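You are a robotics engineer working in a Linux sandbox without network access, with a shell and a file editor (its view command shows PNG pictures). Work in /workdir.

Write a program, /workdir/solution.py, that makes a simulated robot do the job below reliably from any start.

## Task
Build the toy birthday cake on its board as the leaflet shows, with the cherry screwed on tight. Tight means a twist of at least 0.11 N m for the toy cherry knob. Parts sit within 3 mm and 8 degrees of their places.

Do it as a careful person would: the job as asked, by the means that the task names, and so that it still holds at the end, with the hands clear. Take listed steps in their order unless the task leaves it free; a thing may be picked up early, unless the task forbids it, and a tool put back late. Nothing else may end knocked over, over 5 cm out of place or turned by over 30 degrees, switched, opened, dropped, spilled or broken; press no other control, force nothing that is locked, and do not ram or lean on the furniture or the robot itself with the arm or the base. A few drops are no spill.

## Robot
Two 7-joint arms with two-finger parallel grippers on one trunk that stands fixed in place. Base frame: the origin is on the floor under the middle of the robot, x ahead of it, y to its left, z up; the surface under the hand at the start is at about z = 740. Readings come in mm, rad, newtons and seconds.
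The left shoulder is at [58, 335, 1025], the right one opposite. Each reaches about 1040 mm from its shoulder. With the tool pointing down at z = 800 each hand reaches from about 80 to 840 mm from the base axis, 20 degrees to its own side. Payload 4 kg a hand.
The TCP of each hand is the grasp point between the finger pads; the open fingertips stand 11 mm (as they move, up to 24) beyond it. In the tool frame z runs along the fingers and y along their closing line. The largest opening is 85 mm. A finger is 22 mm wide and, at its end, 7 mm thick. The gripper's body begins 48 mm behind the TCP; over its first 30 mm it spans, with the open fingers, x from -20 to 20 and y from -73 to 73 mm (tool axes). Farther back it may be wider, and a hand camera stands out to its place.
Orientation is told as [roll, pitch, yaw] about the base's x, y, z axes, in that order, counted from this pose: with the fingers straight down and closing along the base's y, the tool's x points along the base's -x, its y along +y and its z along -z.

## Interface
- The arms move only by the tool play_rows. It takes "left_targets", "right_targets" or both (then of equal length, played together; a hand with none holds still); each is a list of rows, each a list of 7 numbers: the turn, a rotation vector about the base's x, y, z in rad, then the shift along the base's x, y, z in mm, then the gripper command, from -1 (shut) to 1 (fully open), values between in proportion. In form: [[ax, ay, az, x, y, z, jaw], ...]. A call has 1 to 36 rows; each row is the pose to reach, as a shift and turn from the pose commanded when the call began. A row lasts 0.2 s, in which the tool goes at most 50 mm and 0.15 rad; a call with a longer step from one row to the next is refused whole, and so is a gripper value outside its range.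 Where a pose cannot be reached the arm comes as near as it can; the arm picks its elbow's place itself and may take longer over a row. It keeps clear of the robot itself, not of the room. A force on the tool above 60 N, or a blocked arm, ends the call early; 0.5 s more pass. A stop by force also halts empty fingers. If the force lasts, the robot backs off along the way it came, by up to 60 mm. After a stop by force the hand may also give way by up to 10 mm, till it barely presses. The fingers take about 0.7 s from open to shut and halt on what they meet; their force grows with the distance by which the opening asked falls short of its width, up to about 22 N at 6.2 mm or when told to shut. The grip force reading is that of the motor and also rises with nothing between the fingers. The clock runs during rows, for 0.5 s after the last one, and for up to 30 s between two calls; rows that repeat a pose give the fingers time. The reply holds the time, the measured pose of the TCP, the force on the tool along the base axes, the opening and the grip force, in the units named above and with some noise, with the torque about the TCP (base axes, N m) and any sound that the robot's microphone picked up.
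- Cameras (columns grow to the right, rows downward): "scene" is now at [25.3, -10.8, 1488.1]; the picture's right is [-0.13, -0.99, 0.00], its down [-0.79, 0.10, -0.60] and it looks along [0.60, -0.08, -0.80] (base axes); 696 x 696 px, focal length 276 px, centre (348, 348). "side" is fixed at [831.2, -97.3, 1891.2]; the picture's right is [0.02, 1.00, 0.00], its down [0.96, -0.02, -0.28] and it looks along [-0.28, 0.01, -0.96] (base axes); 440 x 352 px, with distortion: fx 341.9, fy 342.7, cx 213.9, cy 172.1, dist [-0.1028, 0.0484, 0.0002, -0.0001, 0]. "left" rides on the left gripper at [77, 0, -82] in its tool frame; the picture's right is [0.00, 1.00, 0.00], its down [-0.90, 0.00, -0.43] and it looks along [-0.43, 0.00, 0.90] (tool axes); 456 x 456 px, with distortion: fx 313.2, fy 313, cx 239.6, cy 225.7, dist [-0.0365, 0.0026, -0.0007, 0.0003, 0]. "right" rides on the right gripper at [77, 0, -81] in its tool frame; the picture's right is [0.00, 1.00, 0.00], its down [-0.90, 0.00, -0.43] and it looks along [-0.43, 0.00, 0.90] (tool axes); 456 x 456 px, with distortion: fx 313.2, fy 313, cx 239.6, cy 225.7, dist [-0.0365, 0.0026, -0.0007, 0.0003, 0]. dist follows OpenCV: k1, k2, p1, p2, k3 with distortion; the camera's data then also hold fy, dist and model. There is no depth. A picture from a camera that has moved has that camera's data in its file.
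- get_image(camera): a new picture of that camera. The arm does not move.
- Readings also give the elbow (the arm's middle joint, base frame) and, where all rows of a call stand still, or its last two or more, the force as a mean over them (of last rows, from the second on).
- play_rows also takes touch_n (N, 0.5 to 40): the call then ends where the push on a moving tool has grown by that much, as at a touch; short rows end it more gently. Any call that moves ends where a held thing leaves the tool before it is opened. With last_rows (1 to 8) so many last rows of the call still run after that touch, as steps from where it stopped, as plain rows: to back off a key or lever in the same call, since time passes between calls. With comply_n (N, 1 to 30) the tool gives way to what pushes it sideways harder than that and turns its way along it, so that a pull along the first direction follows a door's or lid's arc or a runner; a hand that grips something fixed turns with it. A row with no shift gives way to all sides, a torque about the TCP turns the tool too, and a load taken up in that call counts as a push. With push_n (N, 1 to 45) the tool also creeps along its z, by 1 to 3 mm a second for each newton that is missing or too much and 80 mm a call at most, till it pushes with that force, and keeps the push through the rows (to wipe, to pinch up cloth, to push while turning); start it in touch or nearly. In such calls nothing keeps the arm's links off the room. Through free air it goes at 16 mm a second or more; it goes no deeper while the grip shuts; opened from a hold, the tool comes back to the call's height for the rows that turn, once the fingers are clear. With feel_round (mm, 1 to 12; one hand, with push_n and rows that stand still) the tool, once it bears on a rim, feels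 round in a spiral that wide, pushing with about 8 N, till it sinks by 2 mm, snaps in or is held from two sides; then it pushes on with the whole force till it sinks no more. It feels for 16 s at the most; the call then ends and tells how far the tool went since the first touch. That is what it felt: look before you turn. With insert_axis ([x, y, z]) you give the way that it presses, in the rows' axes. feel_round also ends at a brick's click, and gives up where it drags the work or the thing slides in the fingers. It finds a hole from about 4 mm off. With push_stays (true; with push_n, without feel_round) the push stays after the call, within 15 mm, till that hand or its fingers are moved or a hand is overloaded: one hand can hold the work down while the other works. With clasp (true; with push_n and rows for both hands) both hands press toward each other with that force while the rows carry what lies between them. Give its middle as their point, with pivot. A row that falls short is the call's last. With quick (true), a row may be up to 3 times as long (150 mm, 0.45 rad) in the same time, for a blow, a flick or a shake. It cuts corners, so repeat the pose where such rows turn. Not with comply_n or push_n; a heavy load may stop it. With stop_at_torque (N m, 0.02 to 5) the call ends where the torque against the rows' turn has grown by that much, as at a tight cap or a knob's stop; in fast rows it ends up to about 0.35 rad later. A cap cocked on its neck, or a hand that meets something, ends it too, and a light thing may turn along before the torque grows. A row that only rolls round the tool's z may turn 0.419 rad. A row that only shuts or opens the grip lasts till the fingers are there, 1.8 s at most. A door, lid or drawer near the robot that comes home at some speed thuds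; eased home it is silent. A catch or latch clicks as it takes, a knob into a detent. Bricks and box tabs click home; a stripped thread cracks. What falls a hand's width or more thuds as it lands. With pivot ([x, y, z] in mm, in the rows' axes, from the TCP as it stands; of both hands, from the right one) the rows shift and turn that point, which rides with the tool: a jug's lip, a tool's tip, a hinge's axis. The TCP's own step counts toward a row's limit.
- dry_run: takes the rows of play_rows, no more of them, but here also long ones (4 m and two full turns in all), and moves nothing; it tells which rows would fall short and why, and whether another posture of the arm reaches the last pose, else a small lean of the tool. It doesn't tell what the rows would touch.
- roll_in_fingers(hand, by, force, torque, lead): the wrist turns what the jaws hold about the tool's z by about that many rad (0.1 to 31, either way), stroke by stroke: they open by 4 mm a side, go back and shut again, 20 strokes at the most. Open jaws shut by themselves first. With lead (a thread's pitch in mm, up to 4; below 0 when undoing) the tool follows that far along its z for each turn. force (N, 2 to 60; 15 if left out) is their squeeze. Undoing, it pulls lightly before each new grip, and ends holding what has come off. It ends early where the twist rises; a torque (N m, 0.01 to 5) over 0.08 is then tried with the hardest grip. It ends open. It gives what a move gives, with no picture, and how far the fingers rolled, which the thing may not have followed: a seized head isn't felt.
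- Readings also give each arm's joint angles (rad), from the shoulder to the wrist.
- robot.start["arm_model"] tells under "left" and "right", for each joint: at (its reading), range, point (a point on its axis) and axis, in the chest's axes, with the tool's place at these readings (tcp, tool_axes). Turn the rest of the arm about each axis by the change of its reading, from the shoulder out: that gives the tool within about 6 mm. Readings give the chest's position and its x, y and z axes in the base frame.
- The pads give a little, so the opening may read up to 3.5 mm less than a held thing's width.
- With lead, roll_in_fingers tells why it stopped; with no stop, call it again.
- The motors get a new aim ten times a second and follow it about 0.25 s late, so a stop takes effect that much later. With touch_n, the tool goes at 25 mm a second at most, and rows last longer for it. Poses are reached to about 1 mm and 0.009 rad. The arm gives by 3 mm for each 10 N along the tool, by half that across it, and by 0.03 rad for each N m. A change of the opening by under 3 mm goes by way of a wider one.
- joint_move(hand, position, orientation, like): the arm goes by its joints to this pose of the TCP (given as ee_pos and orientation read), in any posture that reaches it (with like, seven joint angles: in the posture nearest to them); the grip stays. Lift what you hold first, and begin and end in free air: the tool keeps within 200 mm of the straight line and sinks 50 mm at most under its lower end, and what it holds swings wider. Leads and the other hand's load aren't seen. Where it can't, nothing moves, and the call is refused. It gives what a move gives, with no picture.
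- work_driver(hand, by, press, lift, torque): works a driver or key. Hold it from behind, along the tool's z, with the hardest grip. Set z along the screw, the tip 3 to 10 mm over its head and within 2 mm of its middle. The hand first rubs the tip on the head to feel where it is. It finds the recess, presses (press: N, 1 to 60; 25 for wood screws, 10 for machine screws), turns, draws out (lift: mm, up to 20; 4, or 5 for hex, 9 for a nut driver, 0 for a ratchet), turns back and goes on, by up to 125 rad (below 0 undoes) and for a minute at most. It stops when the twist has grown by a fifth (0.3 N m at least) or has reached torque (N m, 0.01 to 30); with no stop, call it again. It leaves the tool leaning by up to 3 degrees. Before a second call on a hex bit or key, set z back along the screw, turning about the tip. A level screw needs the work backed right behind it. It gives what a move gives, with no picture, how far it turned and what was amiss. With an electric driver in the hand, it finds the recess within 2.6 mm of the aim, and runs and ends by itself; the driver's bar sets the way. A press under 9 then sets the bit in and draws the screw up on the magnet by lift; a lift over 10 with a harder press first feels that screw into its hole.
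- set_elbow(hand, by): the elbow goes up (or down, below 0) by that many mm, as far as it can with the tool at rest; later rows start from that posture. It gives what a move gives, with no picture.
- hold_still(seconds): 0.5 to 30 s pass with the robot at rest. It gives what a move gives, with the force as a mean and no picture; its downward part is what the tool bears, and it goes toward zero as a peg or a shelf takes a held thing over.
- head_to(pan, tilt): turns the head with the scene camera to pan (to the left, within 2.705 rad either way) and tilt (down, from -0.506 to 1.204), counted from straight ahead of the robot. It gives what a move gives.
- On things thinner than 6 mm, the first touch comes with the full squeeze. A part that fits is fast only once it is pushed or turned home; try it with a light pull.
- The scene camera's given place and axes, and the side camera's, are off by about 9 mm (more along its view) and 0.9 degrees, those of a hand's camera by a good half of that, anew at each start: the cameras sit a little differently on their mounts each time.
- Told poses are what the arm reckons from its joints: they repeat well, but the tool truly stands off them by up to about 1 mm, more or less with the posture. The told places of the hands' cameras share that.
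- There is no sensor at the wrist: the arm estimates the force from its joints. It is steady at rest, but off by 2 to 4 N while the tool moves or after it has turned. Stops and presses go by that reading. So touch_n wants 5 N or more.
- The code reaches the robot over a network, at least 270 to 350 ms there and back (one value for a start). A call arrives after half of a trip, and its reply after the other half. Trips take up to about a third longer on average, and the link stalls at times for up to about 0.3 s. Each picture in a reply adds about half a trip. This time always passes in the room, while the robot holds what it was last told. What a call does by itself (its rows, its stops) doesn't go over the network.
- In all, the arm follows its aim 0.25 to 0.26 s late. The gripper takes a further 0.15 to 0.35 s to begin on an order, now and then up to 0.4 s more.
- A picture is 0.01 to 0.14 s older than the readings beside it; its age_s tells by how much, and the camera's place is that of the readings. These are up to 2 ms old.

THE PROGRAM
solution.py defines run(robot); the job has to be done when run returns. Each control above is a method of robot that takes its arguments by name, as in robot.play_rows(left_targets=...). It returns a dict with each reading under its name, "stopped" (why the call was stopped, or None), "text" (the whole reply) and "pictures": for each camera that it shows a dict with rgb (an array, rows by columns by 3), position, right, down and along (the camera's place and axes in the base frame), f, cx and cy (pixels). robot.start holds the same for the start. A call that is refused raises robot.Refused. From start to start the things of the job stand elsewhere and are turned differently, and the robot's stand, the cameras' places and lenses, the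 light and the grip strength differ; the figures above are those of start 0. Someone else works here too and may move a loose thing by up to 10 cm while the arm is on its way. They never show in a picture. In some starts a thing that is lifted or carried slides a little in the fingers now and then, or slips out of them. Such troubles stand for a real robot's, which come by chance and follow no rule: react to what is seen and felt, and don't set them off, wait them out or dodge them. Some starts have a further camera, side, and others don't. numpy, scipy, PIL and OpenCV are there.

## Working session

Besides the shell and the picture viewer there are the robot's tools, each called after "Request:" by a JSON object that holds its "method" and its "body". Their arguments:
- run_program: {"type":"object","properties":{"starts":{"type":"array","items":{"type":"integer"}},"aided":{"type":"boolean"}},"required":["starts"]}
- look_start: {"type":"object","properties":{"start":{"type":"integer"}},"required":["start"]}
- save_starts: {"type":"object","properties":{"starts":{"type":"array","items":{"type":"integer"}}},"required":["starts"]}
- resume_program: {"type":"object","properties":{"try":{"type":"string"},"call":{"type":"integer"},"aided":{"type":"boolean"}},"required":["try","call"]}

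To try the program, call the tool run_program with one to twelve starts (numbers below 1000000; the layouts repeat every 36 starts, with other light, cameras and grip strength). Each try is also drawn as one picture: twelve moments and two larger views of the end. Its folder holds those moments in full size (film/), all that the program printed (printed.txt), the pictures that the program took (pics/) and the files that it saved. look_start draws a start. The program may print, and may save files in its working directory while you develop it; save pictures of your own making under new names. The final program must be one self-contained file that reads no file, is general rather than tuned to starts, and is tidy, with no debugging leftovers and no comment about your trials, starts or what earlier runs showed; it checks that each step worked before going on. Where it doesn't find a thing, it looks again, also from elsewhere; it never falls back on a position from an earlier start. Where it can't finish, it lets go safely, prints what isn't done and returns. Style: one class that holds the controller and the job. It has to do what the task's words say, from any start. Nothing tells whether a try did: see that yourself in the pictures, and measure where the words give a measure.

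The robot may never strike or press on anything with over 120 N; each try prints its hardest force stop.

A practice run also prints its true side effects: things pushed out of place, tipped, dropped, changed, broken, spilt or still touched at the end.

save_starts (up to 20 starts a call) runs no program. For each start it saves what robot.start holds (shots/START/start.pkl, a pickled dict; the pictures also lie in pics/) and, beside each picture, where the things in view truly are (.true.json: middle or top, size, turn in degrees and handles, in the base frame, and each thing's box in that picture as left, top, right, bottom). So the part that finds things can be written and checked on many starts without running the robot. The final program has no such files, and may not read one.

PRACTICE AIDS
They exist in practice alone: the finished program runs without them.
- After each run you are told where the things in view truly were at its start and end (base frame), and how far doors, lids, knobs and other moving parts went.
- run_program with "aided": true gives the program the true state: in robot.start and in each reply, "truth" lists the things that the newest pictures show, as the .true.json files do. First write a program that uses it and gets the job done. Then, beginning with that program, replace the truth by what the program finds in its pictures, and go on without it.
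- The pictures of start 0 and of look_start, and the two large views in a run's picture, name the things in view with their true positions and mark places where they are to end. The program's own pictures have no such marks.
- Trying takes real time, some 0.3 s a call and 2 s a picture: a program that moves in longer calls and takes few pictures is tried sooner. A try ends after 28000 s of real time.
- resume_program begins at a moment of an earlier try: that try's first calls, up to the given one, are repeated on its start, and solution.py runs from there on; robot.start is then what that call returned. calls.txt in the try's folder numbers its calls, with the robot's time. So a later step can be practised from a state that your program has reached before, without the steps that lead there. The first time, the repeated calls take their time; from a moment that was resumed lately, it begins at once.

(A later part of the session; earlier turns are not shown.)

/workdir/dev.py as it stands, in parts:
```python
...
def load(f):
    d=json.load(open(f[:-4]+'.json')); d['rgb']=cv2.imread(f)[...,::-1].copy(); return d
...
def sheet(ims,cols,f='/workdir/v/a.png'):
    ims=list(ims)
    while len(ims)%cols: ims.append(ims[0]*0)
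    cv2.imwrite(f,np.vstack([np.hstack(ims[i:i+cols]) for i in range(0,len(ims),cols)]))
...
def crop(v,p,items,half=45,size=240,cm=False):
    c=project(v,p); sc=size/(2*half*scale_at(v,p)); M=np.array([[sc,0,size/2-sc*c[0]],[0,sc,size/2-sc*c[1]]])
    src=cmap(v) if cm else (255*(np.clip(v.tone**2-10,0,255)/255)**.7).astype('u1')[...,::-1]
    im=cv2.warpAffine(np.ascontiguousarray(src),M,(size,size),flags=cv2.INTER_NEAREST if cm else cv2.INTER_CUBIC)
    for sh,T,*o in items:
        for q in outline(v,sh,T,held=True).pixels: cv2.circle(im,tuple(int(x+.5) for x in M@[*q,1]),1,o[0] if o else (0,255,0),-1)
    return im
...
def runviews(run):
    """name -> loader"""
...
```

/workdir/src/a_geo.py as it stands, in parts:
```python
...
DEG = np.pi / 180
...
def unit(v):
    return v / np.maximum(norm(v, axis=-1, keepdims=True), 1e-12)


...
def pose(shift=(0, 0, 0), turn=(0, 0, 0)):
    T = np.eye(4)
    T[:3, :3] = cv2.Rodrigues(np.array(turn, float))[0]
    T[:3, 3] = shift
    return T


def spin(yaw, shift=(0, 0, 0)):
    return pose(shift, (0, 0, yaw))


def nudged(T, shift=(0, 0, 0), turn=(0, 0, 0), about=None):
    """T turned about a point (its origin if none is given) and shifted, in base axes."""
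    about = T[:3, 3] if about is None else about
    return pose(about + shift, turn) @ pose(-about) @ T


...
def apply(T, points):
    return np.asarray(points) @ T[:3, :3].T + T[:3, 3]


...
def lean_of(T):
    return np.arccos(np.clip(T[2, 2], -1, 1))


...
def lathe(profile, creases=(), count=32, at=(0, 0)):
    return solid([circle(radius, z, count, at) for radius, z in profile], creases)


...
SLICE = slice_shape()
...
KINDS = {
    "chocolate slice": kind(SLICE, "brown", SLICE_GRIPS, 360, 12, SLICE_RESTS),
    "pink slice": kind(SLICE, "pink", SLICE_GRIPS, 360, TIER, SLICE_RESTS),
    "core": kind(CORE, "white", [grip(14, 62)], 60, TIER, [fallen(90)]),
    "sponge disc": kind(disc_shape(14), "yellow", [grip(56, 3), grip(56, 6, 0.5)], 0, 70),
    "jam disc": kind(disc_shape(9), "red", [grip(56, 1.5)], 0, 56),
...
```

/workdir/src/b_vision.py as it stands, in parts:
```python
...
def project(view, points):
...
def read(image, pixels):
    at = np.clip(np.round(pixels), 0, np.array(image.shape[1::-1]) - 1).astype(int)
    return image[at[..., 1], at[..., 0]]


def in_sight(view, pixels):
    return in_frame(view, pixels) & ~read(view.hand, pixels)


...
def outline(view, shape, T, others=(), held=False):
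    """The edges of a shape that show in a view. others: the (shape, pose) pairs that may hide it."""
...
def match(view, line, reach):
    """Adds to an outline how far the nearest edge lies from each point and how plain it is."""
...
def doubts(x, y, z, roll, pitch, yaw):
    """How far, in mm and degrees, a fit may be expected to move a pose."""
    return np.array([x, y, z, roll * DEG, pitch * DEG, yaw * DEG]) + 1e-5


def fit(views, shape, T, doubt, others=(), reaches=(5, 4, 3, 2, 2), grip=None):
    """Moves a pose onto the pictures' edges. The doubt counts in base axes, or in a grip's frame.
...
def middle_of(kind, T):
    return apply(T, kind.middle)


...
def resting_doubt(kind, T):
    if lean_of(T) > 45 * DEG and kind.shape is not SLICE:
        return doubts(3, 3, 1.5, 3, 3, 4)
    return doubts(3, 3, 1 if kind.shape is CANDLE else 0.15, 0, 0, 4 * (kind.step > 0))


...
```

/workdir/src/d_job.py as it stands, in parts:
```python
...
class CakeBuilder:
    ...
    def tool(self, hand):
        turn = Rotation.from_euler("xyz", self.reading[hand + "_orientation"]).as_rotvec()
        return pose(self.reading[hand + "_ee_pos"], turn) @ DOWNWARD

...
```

View /workdir/v/a.png

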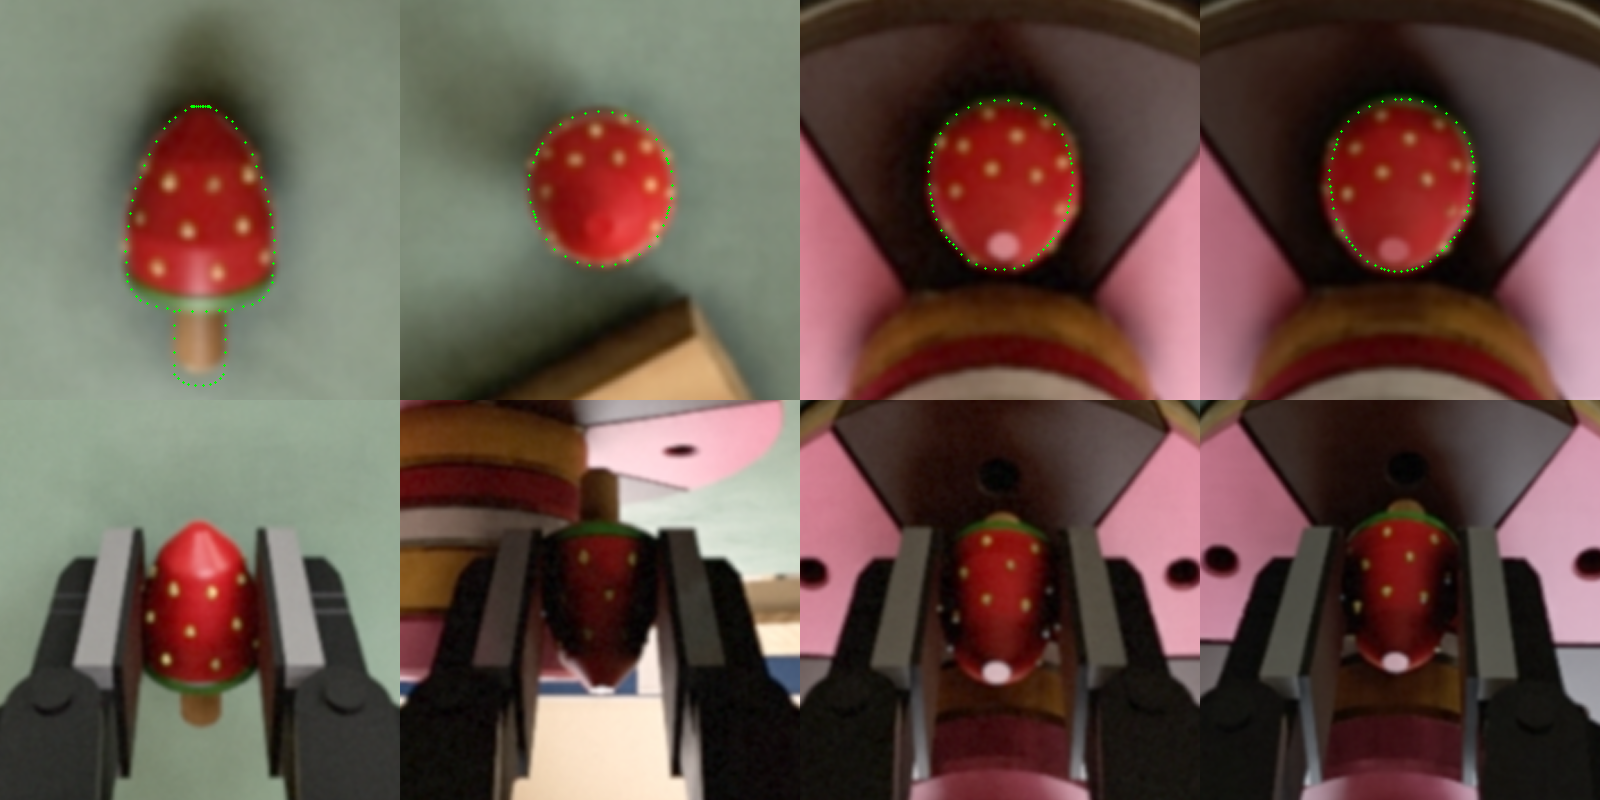

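```bash
cd /workdir && python3 -c "
import json
for s in (0,5):
  for t in json.load(open(f'shots/{s}/pics/000_scene.true.json'))['things']:
    if s==0 and t['name'] not in () or 'berry' in t['name']: print(t['name'],t['centre'],t.get('size'))
" | awk '!s[$1$2$3$NF]++'
cat > refine.py <<'E'
from dev import *
from scipy.optimize import least_squares
def hull_dist(v,body,T,px):
    p=project(v,apply(T,body.corners)); h=p[cv2.convexHull(p.astype('f4'),returnPoints=False)[:,0]]
    e=unit(np.roll(h,-1,0)-h); n=e[:,::-1]*(1,-1)
    if ((h.mean(0)-h[0])@n[0])>0: n=-n
    return ((px[:,None]-h)*n).sum(2).max(1)
def refine(make,x0,sig,obs,rounds=4):
    """obs: list of Record(views,pose,doubt,held,others)"""
    x=np.array(x0,float); n=len(x); d=np.zeros((len(obs),6)); doubt=np.array([o.doubt for o in obs])
    def P(o,e):
        fr=getattr(o,'frame',None); fr=pose(o.pose[:3,3]) if fr is None else fr
        return fr@pose(e[:3],e[3:])@inv(fr)@o.pose
    for r in range(rounds):
        sh=make(x); pts=[]
        for i,o in enumerate(obs):
            T=P(o,d[i])
            for v in o.views:
                for b,body in enumerate(sh):
                    bb=Record(**vars(body)); bb.crease=bb.crease&(not body.opaque)
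                    l=outline(v,[bb],T,[([q for q in sh if q is not body and q.opaque],T)]+list(o.others),held=o.held)
                    if len(l.points)<3: continue
                    l=match(v,l,[5,3,2.5,2][min(r,3)]); pts.append((i,v,b,l.pixels+l.normals*l.misses[:,None],np.sqrt(l.plain*np.minimum(l.lengths/3,1))))
        def res(y):
            sh=make(y[:n]); e=y[n:].reshape(-1,6); Ts=[P(o,e[i]*doubt[i]) for i,o in enumerate(obs)]
            a=np.concatenate([hull_dist(v,sh[b],Ts[i],px) for i,v,b,px,w in pts]); w=np.concatenate([p[4] for p in pts])
            return np.r_[w*np.sign(a)*.6*np.sqrt(np.log1p((a/.6)**2))/.5,(y[:n]-x0)/sig,e.ravel()*2]
        s=least_squares(res,np.r_[x,(d/doubt).ravel()],diff_step=None,max_nfev=8,x_scale=1.); x=s.x[:n]; d=s.x[n:].reshape(-1,6)*doubt
        print(round(s.cost,1),x,flush=True)
    for o,e in zip(obs,d): o.pose=P(o,e); o.e=np.r_[e[:3],e[3:]/DEG]
    return x
E
cat > t2.py <<'E'
from refine import *
get,st=runviews('010_start5')
K=KINDS['berry']; ly=st[0]['parts'][13][0]; seat=st[-1]['parts'][13][0]; up=st[-1]['parts'][14][0]
obs=[]
sv=[get(n) for n in range(1,9)]
for T,ns in ((ly,[69]),(up,[89]),(seat,[85]),(seat,[86]),(seat,[88]),(st[0]['parts'][15][0],[]),(pose((621.2,153.6,740.3)),[83])):
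    vs=[get(n) for n in ns]
    if T is not seat and ns!=[83]: vs+=[v for v in sv if in_sight(v,project(v,middle_of(K,T)))]
    T=fit(vs,K.shape,T,resting_doubt(K,T)).pose
    obs.append(Record(views=vs,pose=T,doubt=resting_doubt(K,T),held=False,others=[]))
# held: carried from the table pose
v=get(70); T=v.tool@inv(nudged(get(69).tool,(-.2,0,-50.1)))@obs[0].pose; obs.append(Record(views=[v],pose=T,doubt=doubts(2,.3,2,.3,5,1),held=True,others=[],frame=v.tool@pose((0,0,16))))
v=get(84); T=v.tool@inv(nudged(get(83).tool,(1.6,3.5,-50)))@obs[6].pose; obs.append(Record(views=[v],pose=T,doubt=doubts(.5,.3,.3,.3,1,1),held=True,others=[],frame=v.tool@pose((0,0,16))))
v=get(90); T=v.tool@inv(nudged(get(89).tool,(.6,-.4,-50.5)))@obs[1].pose; obs.append(Record(views=[v],pose=T,doubt=doubts(.5,.3,.3,.3,1,1),held=True,others=[],frame=v.tool@pose((0,0,16))))
v=get(71); T=max((fit([v],K.shape,nudged(spin(y*DEG)@pose(-ly[:3,3])@ly,(392.6,-45.2,756)),resting_doubt(K,ly)) for y in range(180,230,5)),key=lambda f:f.support).pose
obs.append(Record(views=[v],pose=T,doubt=doubts(3,3,1,2,2,4),held=False,others=[]))
v=get(72); T=v.tool@inv(nudged(get(71).tool,(.3,-.3,-49.5)))@T; obs.append(Record(views=[v],pose=T,doubt=doubts(2,.3,2,.3,5,1),held=True,others=[],frame=v.tool@pose((0,0,16))))
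ZS=[0,.15,.25,.4,.55,.7,.85,1]
def make(x): return [lathe([(x[k],x[8]+z*(x[9]-x[8])) for k,z in enumerate(ZS)]),lathe([(x[10]-1,x[11]),(x[10],x[11]+1),(x[10],x[8])],count=16)]
x=refine(make,[10.5,11.6,11.8,11.2,10.3,8.6,6,2,14,42,3.9,0],np.array([1]*8+[1,.3,.3,.05]),obs)
for o in obs: print(o.e,o.pose[:3,3],lean_of(o.pose)/DEG)
sheet([crop(o.views[0],middle_of(K,o.pose),[(make(x),o.pose)],30,380) for o in obs if o.views[0].name not in('p88','p83','p86','p1','p2','p3','p4','p5')],4)
E
time OMP_NUM_THREADS=1 python3 t2.py
```

```text
chocolate toy slice [489.0, 141.0, 758.0] [50.0, 75.0, 36.0]
pink toy slice [411.0, -269.0, 758.0] [50.0, 75.0, 36.0]
six-sided toy cake core [659.0, -561.0, 793.0] [50.0, 58.0, 106.0]
toy sponge disc [613.0, -382.0, 747.0] [56.0, 56.0, 14.0]
toy jam disc [570.0, -504.0, 744.0] [56.0, 56.0, 9.0]
toy cream disc [822.0, -287.0, 744.0] [56.0, 56.0, 9.0]
toy icing disc [432.0, -365.0, 746.0] [56.0, 56.0, 12.0]
toy berry [682.0, 134.0, 761.0] [22.0, 22.0, 42.0]
toy candle [746.0, 274.0, 783.0] [13.0, 13.0, 74.0]
toy berry [468.0, 275.0, 761.0] [22.0, 22.0, 42.0]
toy candle [747.0, 194.0, 783.0] [13.0, 13.0, 74.0]
toy berry [643.0, 208.0, 751.0] [22.0, 22.0, 42.0]
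toy berry [775.0, 104.0, 761.0] [22.0, 22.0, 42.0]
593.9 [10.37 11.44 11.12 10.93  9.9   8.28  6.49  1.41 14.39 41.87  3.71 -0.01]
526.4 [10.3  11.29 11.04 10.87  9.91  8.26  6.6   1.37 14.29 41.76  3.68 -0.01]
477.0 [10.28 11.18 10.96 10.82  9.88  8.27  6.67  1.38 14.23 41.7   3.7  -0.01]
402.2 [10.33 11.11 10.9  10.8   9.81  8.21  6.6   1.16 14.25 41.71  3.72 -0.02]
[ 0.07  0.07 -0.72  0.99 -0.9   0.23] [628.29 193.88 754.74] 99.14640353668571
[-0.09  0.02 -0.06  0.   -0.   -0.  ] [774.97 104.11 740.24] 1.4787793334710982e-06
[ 0.19  0.39  0.01  0.   -0.   -0.  ] [665.76 -22.7  791.72] 0.00044359272093683126
[-0.35  0.84  0.02  0.   -0.    0.  ] [665.28 -22.14 791.74] 0.00044356724998080186
[ 0.33 -0.   -0.    0.   -0.    0.  ] [665.3  -23.32 791.71] 0.0004434094617881257
[-0.09 -0.09 -0.04  0.    0.   -0.  ] [521.72 181.11 740.29] 0.0
[ 0.19  0.09  0.    0.   -0.    0.  ] [621.48 153.93 740.3 ] 0.0
[-1.24  0.18  1.93  0.    3.33 -0.32] [392.19 -44.32 782.84] 97.33292914178283
[-0.27  0.29 -0.16 -0.07  0.36 -0.03] [666.27 -23.99 824.66] 0.6597787538549493
[ 0.28  0.2   0.13  0.01 -0.57 -0.03] [624.09  52.62 750.54] 1.3581767984365165
[-0.29 -0.45  0.55 -1.6   0.7   0.95] [392.23 -45.7  756.68] 98.89026318925119
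[ 0.26 -0.31 -1.08  0.08  4.06 -0.62] [666.54 -20.44 824.58] 3.9319069126559585
real	0m13.621s
user	0m13.355s
sys	0m0.264s
```

View /workdir/v/a.png

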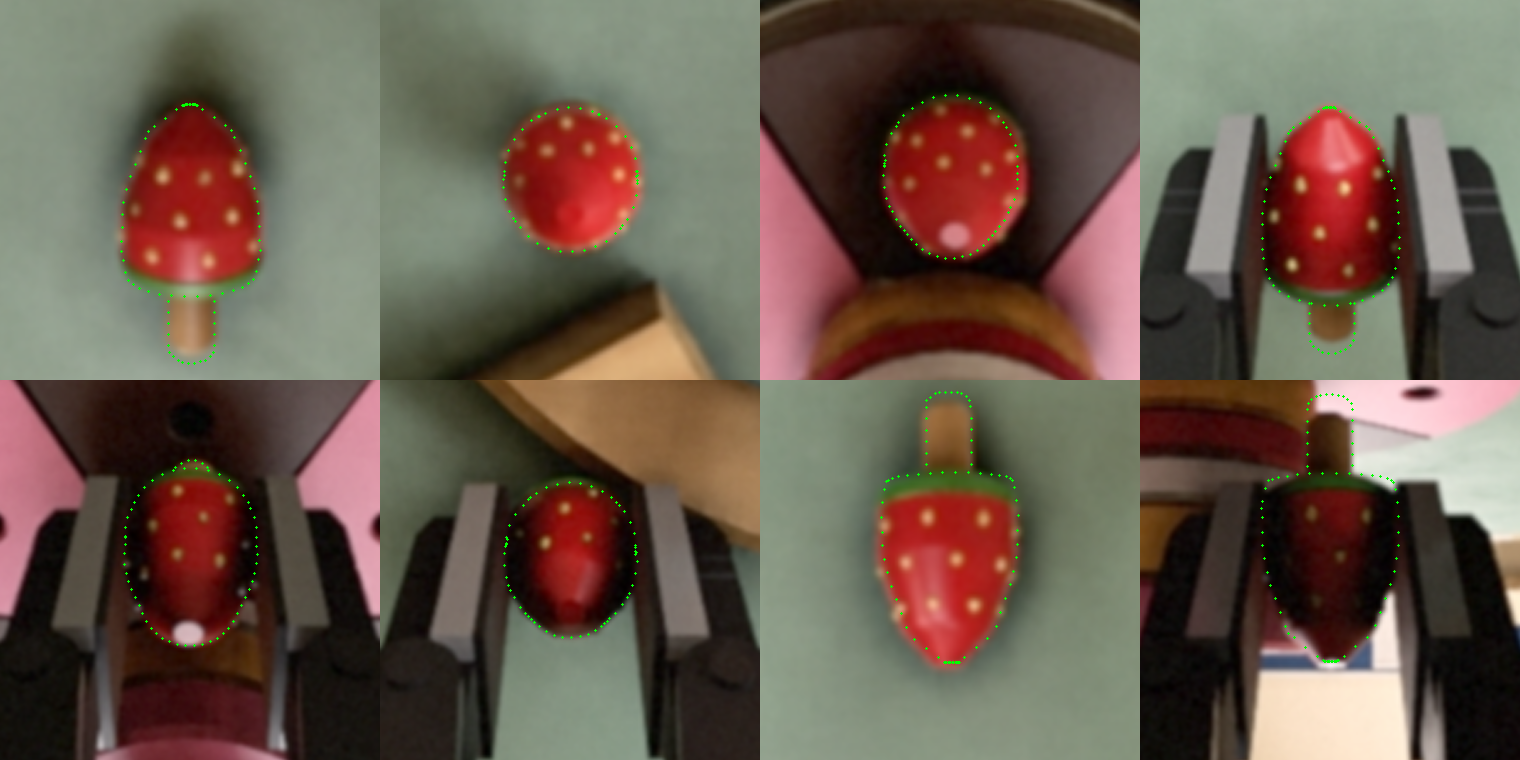

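```bash
cd /workdir && python3 - <<'E'
s=open('t2.py').read()
s=s.replace("K=KINDS['berry'];","K=KINDS['berry']; K.shape=[lathe([(10,12),(11,14),(11.4,20),(10.4,28),(7.8,36),(2,42)]),lathe([(3,0),(3.9,1),(3.9,12)],count=16)];")
s=s.replace("14,42,3.9,0]","12,42,3.9,0]").replace("ZS=[0,.15,.25,.4,.55,.7,.85,1]","ZS=[0,.07,.27,.42,.55,.68,.8,1]").replace("[10.5,11.6,11.8,11.2,10.3,8.6,6,2,","[10,11,11.5,11.2,10.3,9.2,7.8,2,")
s=s.replace("held=False,others=[]))\n# held","held=False,others=[(SLICE,st[-1]['parts'][0][0])]))\n# held")
open('t2.py','w').write(s)
E
OMP_NUM_THREADS=1 python3 t2.py
```

```text
624.9 [10.02 11.03 10.99 10.81 10.1   8.72  7.3   2.07 12.88 42.05  3.58 -0.01]
517.6 [ 9.62 10.95 10.89 10.74 10.15  8.65  7.32  1.86 12.78 42.07  3.55 -0.  ]
481.5 [ 9.19 10.9  10.86 10.7  10.13  8.63  7.33  1.8  12.76 42.07  3.58 -0.01]
405.6 [ 8.97 10.93 10.83 10.69 10.07  8.61  7.28  1.66 12.79 42.08  3.56 -0.01]
[ 0.25  0.69 -1.46  1.18 -1.45 -0.64] [628.41 194.45 754.16] 98.99618681898768
[ 0.01  0.09 -0.06  0.   -0.   -0.  ] [775.03 104.02 740.24] 1.2074182697257333e-06
[-0.18  0.27  0.01  0.    0.    0.  ] [665.57 -23.02 791.71] 0.00044338398030445913
[-0.16  0.53  0.01  0.   -0.    0.  ] [665.08 -22.48 791.71] 0.0004432598398742321
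[ 0.09 -0.26  0.01 -0.   -0.   -0.  ] [664.89 -23.3  791.71] 0.00044312332748169445
[ 0.07 -0.11 -0.04  0.    0.    0.  ] [521.64 180.96 740.31] 0.0
[-0.26 -0.22 -0.01 -0.    0.   -0.  ] [621.34 153.86 740.28] 8.537736462515939e-07
[-0.09  0.2  -0.78  0.    1.44 -0.24] [391.76 -45.22 786.69] 99.5976243300682
[-0.73  0.3  -0.31 -0.05  1.08  0.  ] [666.49 -23.91 824.81] 1.284153792109842
[0.48 0.04 0.09 0.02 0.17 0.03] [624.33  52.11 750.62] 2.002515030380666
[ 0.34 -0.23  0.61 -1.22  0.56 -0.24] [392.75 -45.67 757.34] 98.65370848386102
[ 0.64 -0.29 -0.27  0.1  -0.92 -0.79] [665.74 -22.28 824.05] 1.738114687356447
```

View /workdir/v/a.png

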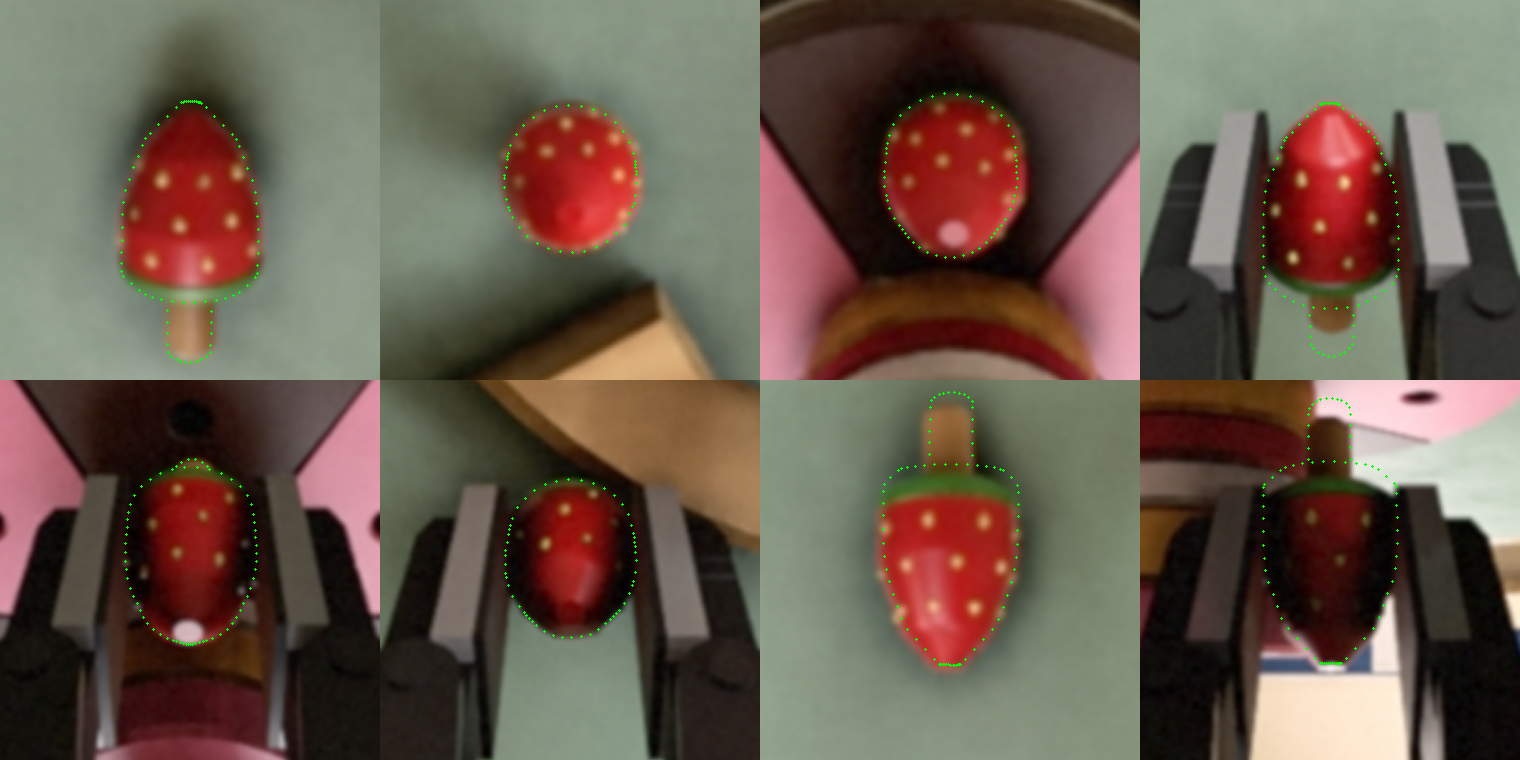

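```bash
cd /workdir && python3 - <<'E'
s=open('t2.py').read()
s=s.replace("[lathe([(10,12),(11,14),(11.4,20),(10.4,28),(7.8,36),(2,42)]),lathe([(3,0),(3.9,1),(3.9,12)],count=16)]","[lathe([(10,14),(11,15),(11.4,20),(10.4,28),(7.8,36),(2,42)]),lathe([(3,2),(3.9,3),(3.9,14)],count=16)]")
s=s.replace("12,42,3.9,0]","14,42,3.9,2]").replace("[1,.3,.3,.05]","[1,1,.3,1]").replace("[0,.07,.27,.42,.55,.68,.8,1]","[0,.04,.25,.42,.55,.68,.8,1]")
s=s.replace("doubts(.5,.3,.3,.3,1,1)","doubts(1,.3,1,.3,2,1)").replace("30,380)","26,380)")
open('t2.py','w').write(s)
E
OMP_NUM_THREADS=1 python3 t2.py
```

```text
559.1 [ 9.45 10.99 11.03 10.83 10.07  8.75  7.46  2.1  13.84 41.35  3.81  1.49]
475.0 [ 9.23 10.93 10.93 10.81 10.01  8.65  7.41  2.02 13.8  41.43  3.81  1.35]
436.0 [ 9.2  10.9  10.93 10.8   9.97  8.56  7.39  1.93 13.63 41.38  3.79  1.19]
389.3 [ 9.23 10.89 10.9  10.76  9.82  8.45  7.26  1.72 13.59 41.44  3.78  1.08]
[ 0.22  0.27 -0.67  0.96 -1.21  0.19] [628.51 194.18 754.49] 98.25867945222726
[-0.2   0.26 -0.04 -0.   -0.    0.  ] [774.84 104.16 740.24] 1.2074182697257333e-06
[-0.45  0.22  0.01  0.   -0.    0.  ] [665.43 -22.93 791.72] 0.00044348014469082253
[-0.63  0.51  0.02  0.   -0.    0.  ] [664.88 -22.31 791.73] 0.00044331410420638163
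[-0.07 -0.5   0.01  0.   -0.    0.  ] [664.9  -23.47 791.72] 0.0004432507951730041
[-0.16 -0.24 -0.03  0.    0.   -0.  ] [521.6  181.04 740.31] 0.0
[-0.37 -0.36 -0.01 -0.    0.    0.  ] [621.22 153.71 740.28] 0.0
[-0.63  0.16  1.21  0.01  6.73 -0.38] [391.95 -44.86 781.65] 93.24256478577966
[-0.37  0.32 -1.05 -0.03  2.47  0.08] [667.3  -23.44 825.58] 2.6355750027738982
[ 0.5   0.03 -0.23  0.02  0.64  0.05] [624.39  51.95 750.92] 2.4270182517749115
[-0.21 -0.75  0.12 -1.58  0.62  0.07] [392.13 -46.32 756.45] 97.76752338566291
[-2.16 -0.5   1.01  0.06 -1.64 -0.23] [664.35 -25.6  825.41] 2.941998191983614
```

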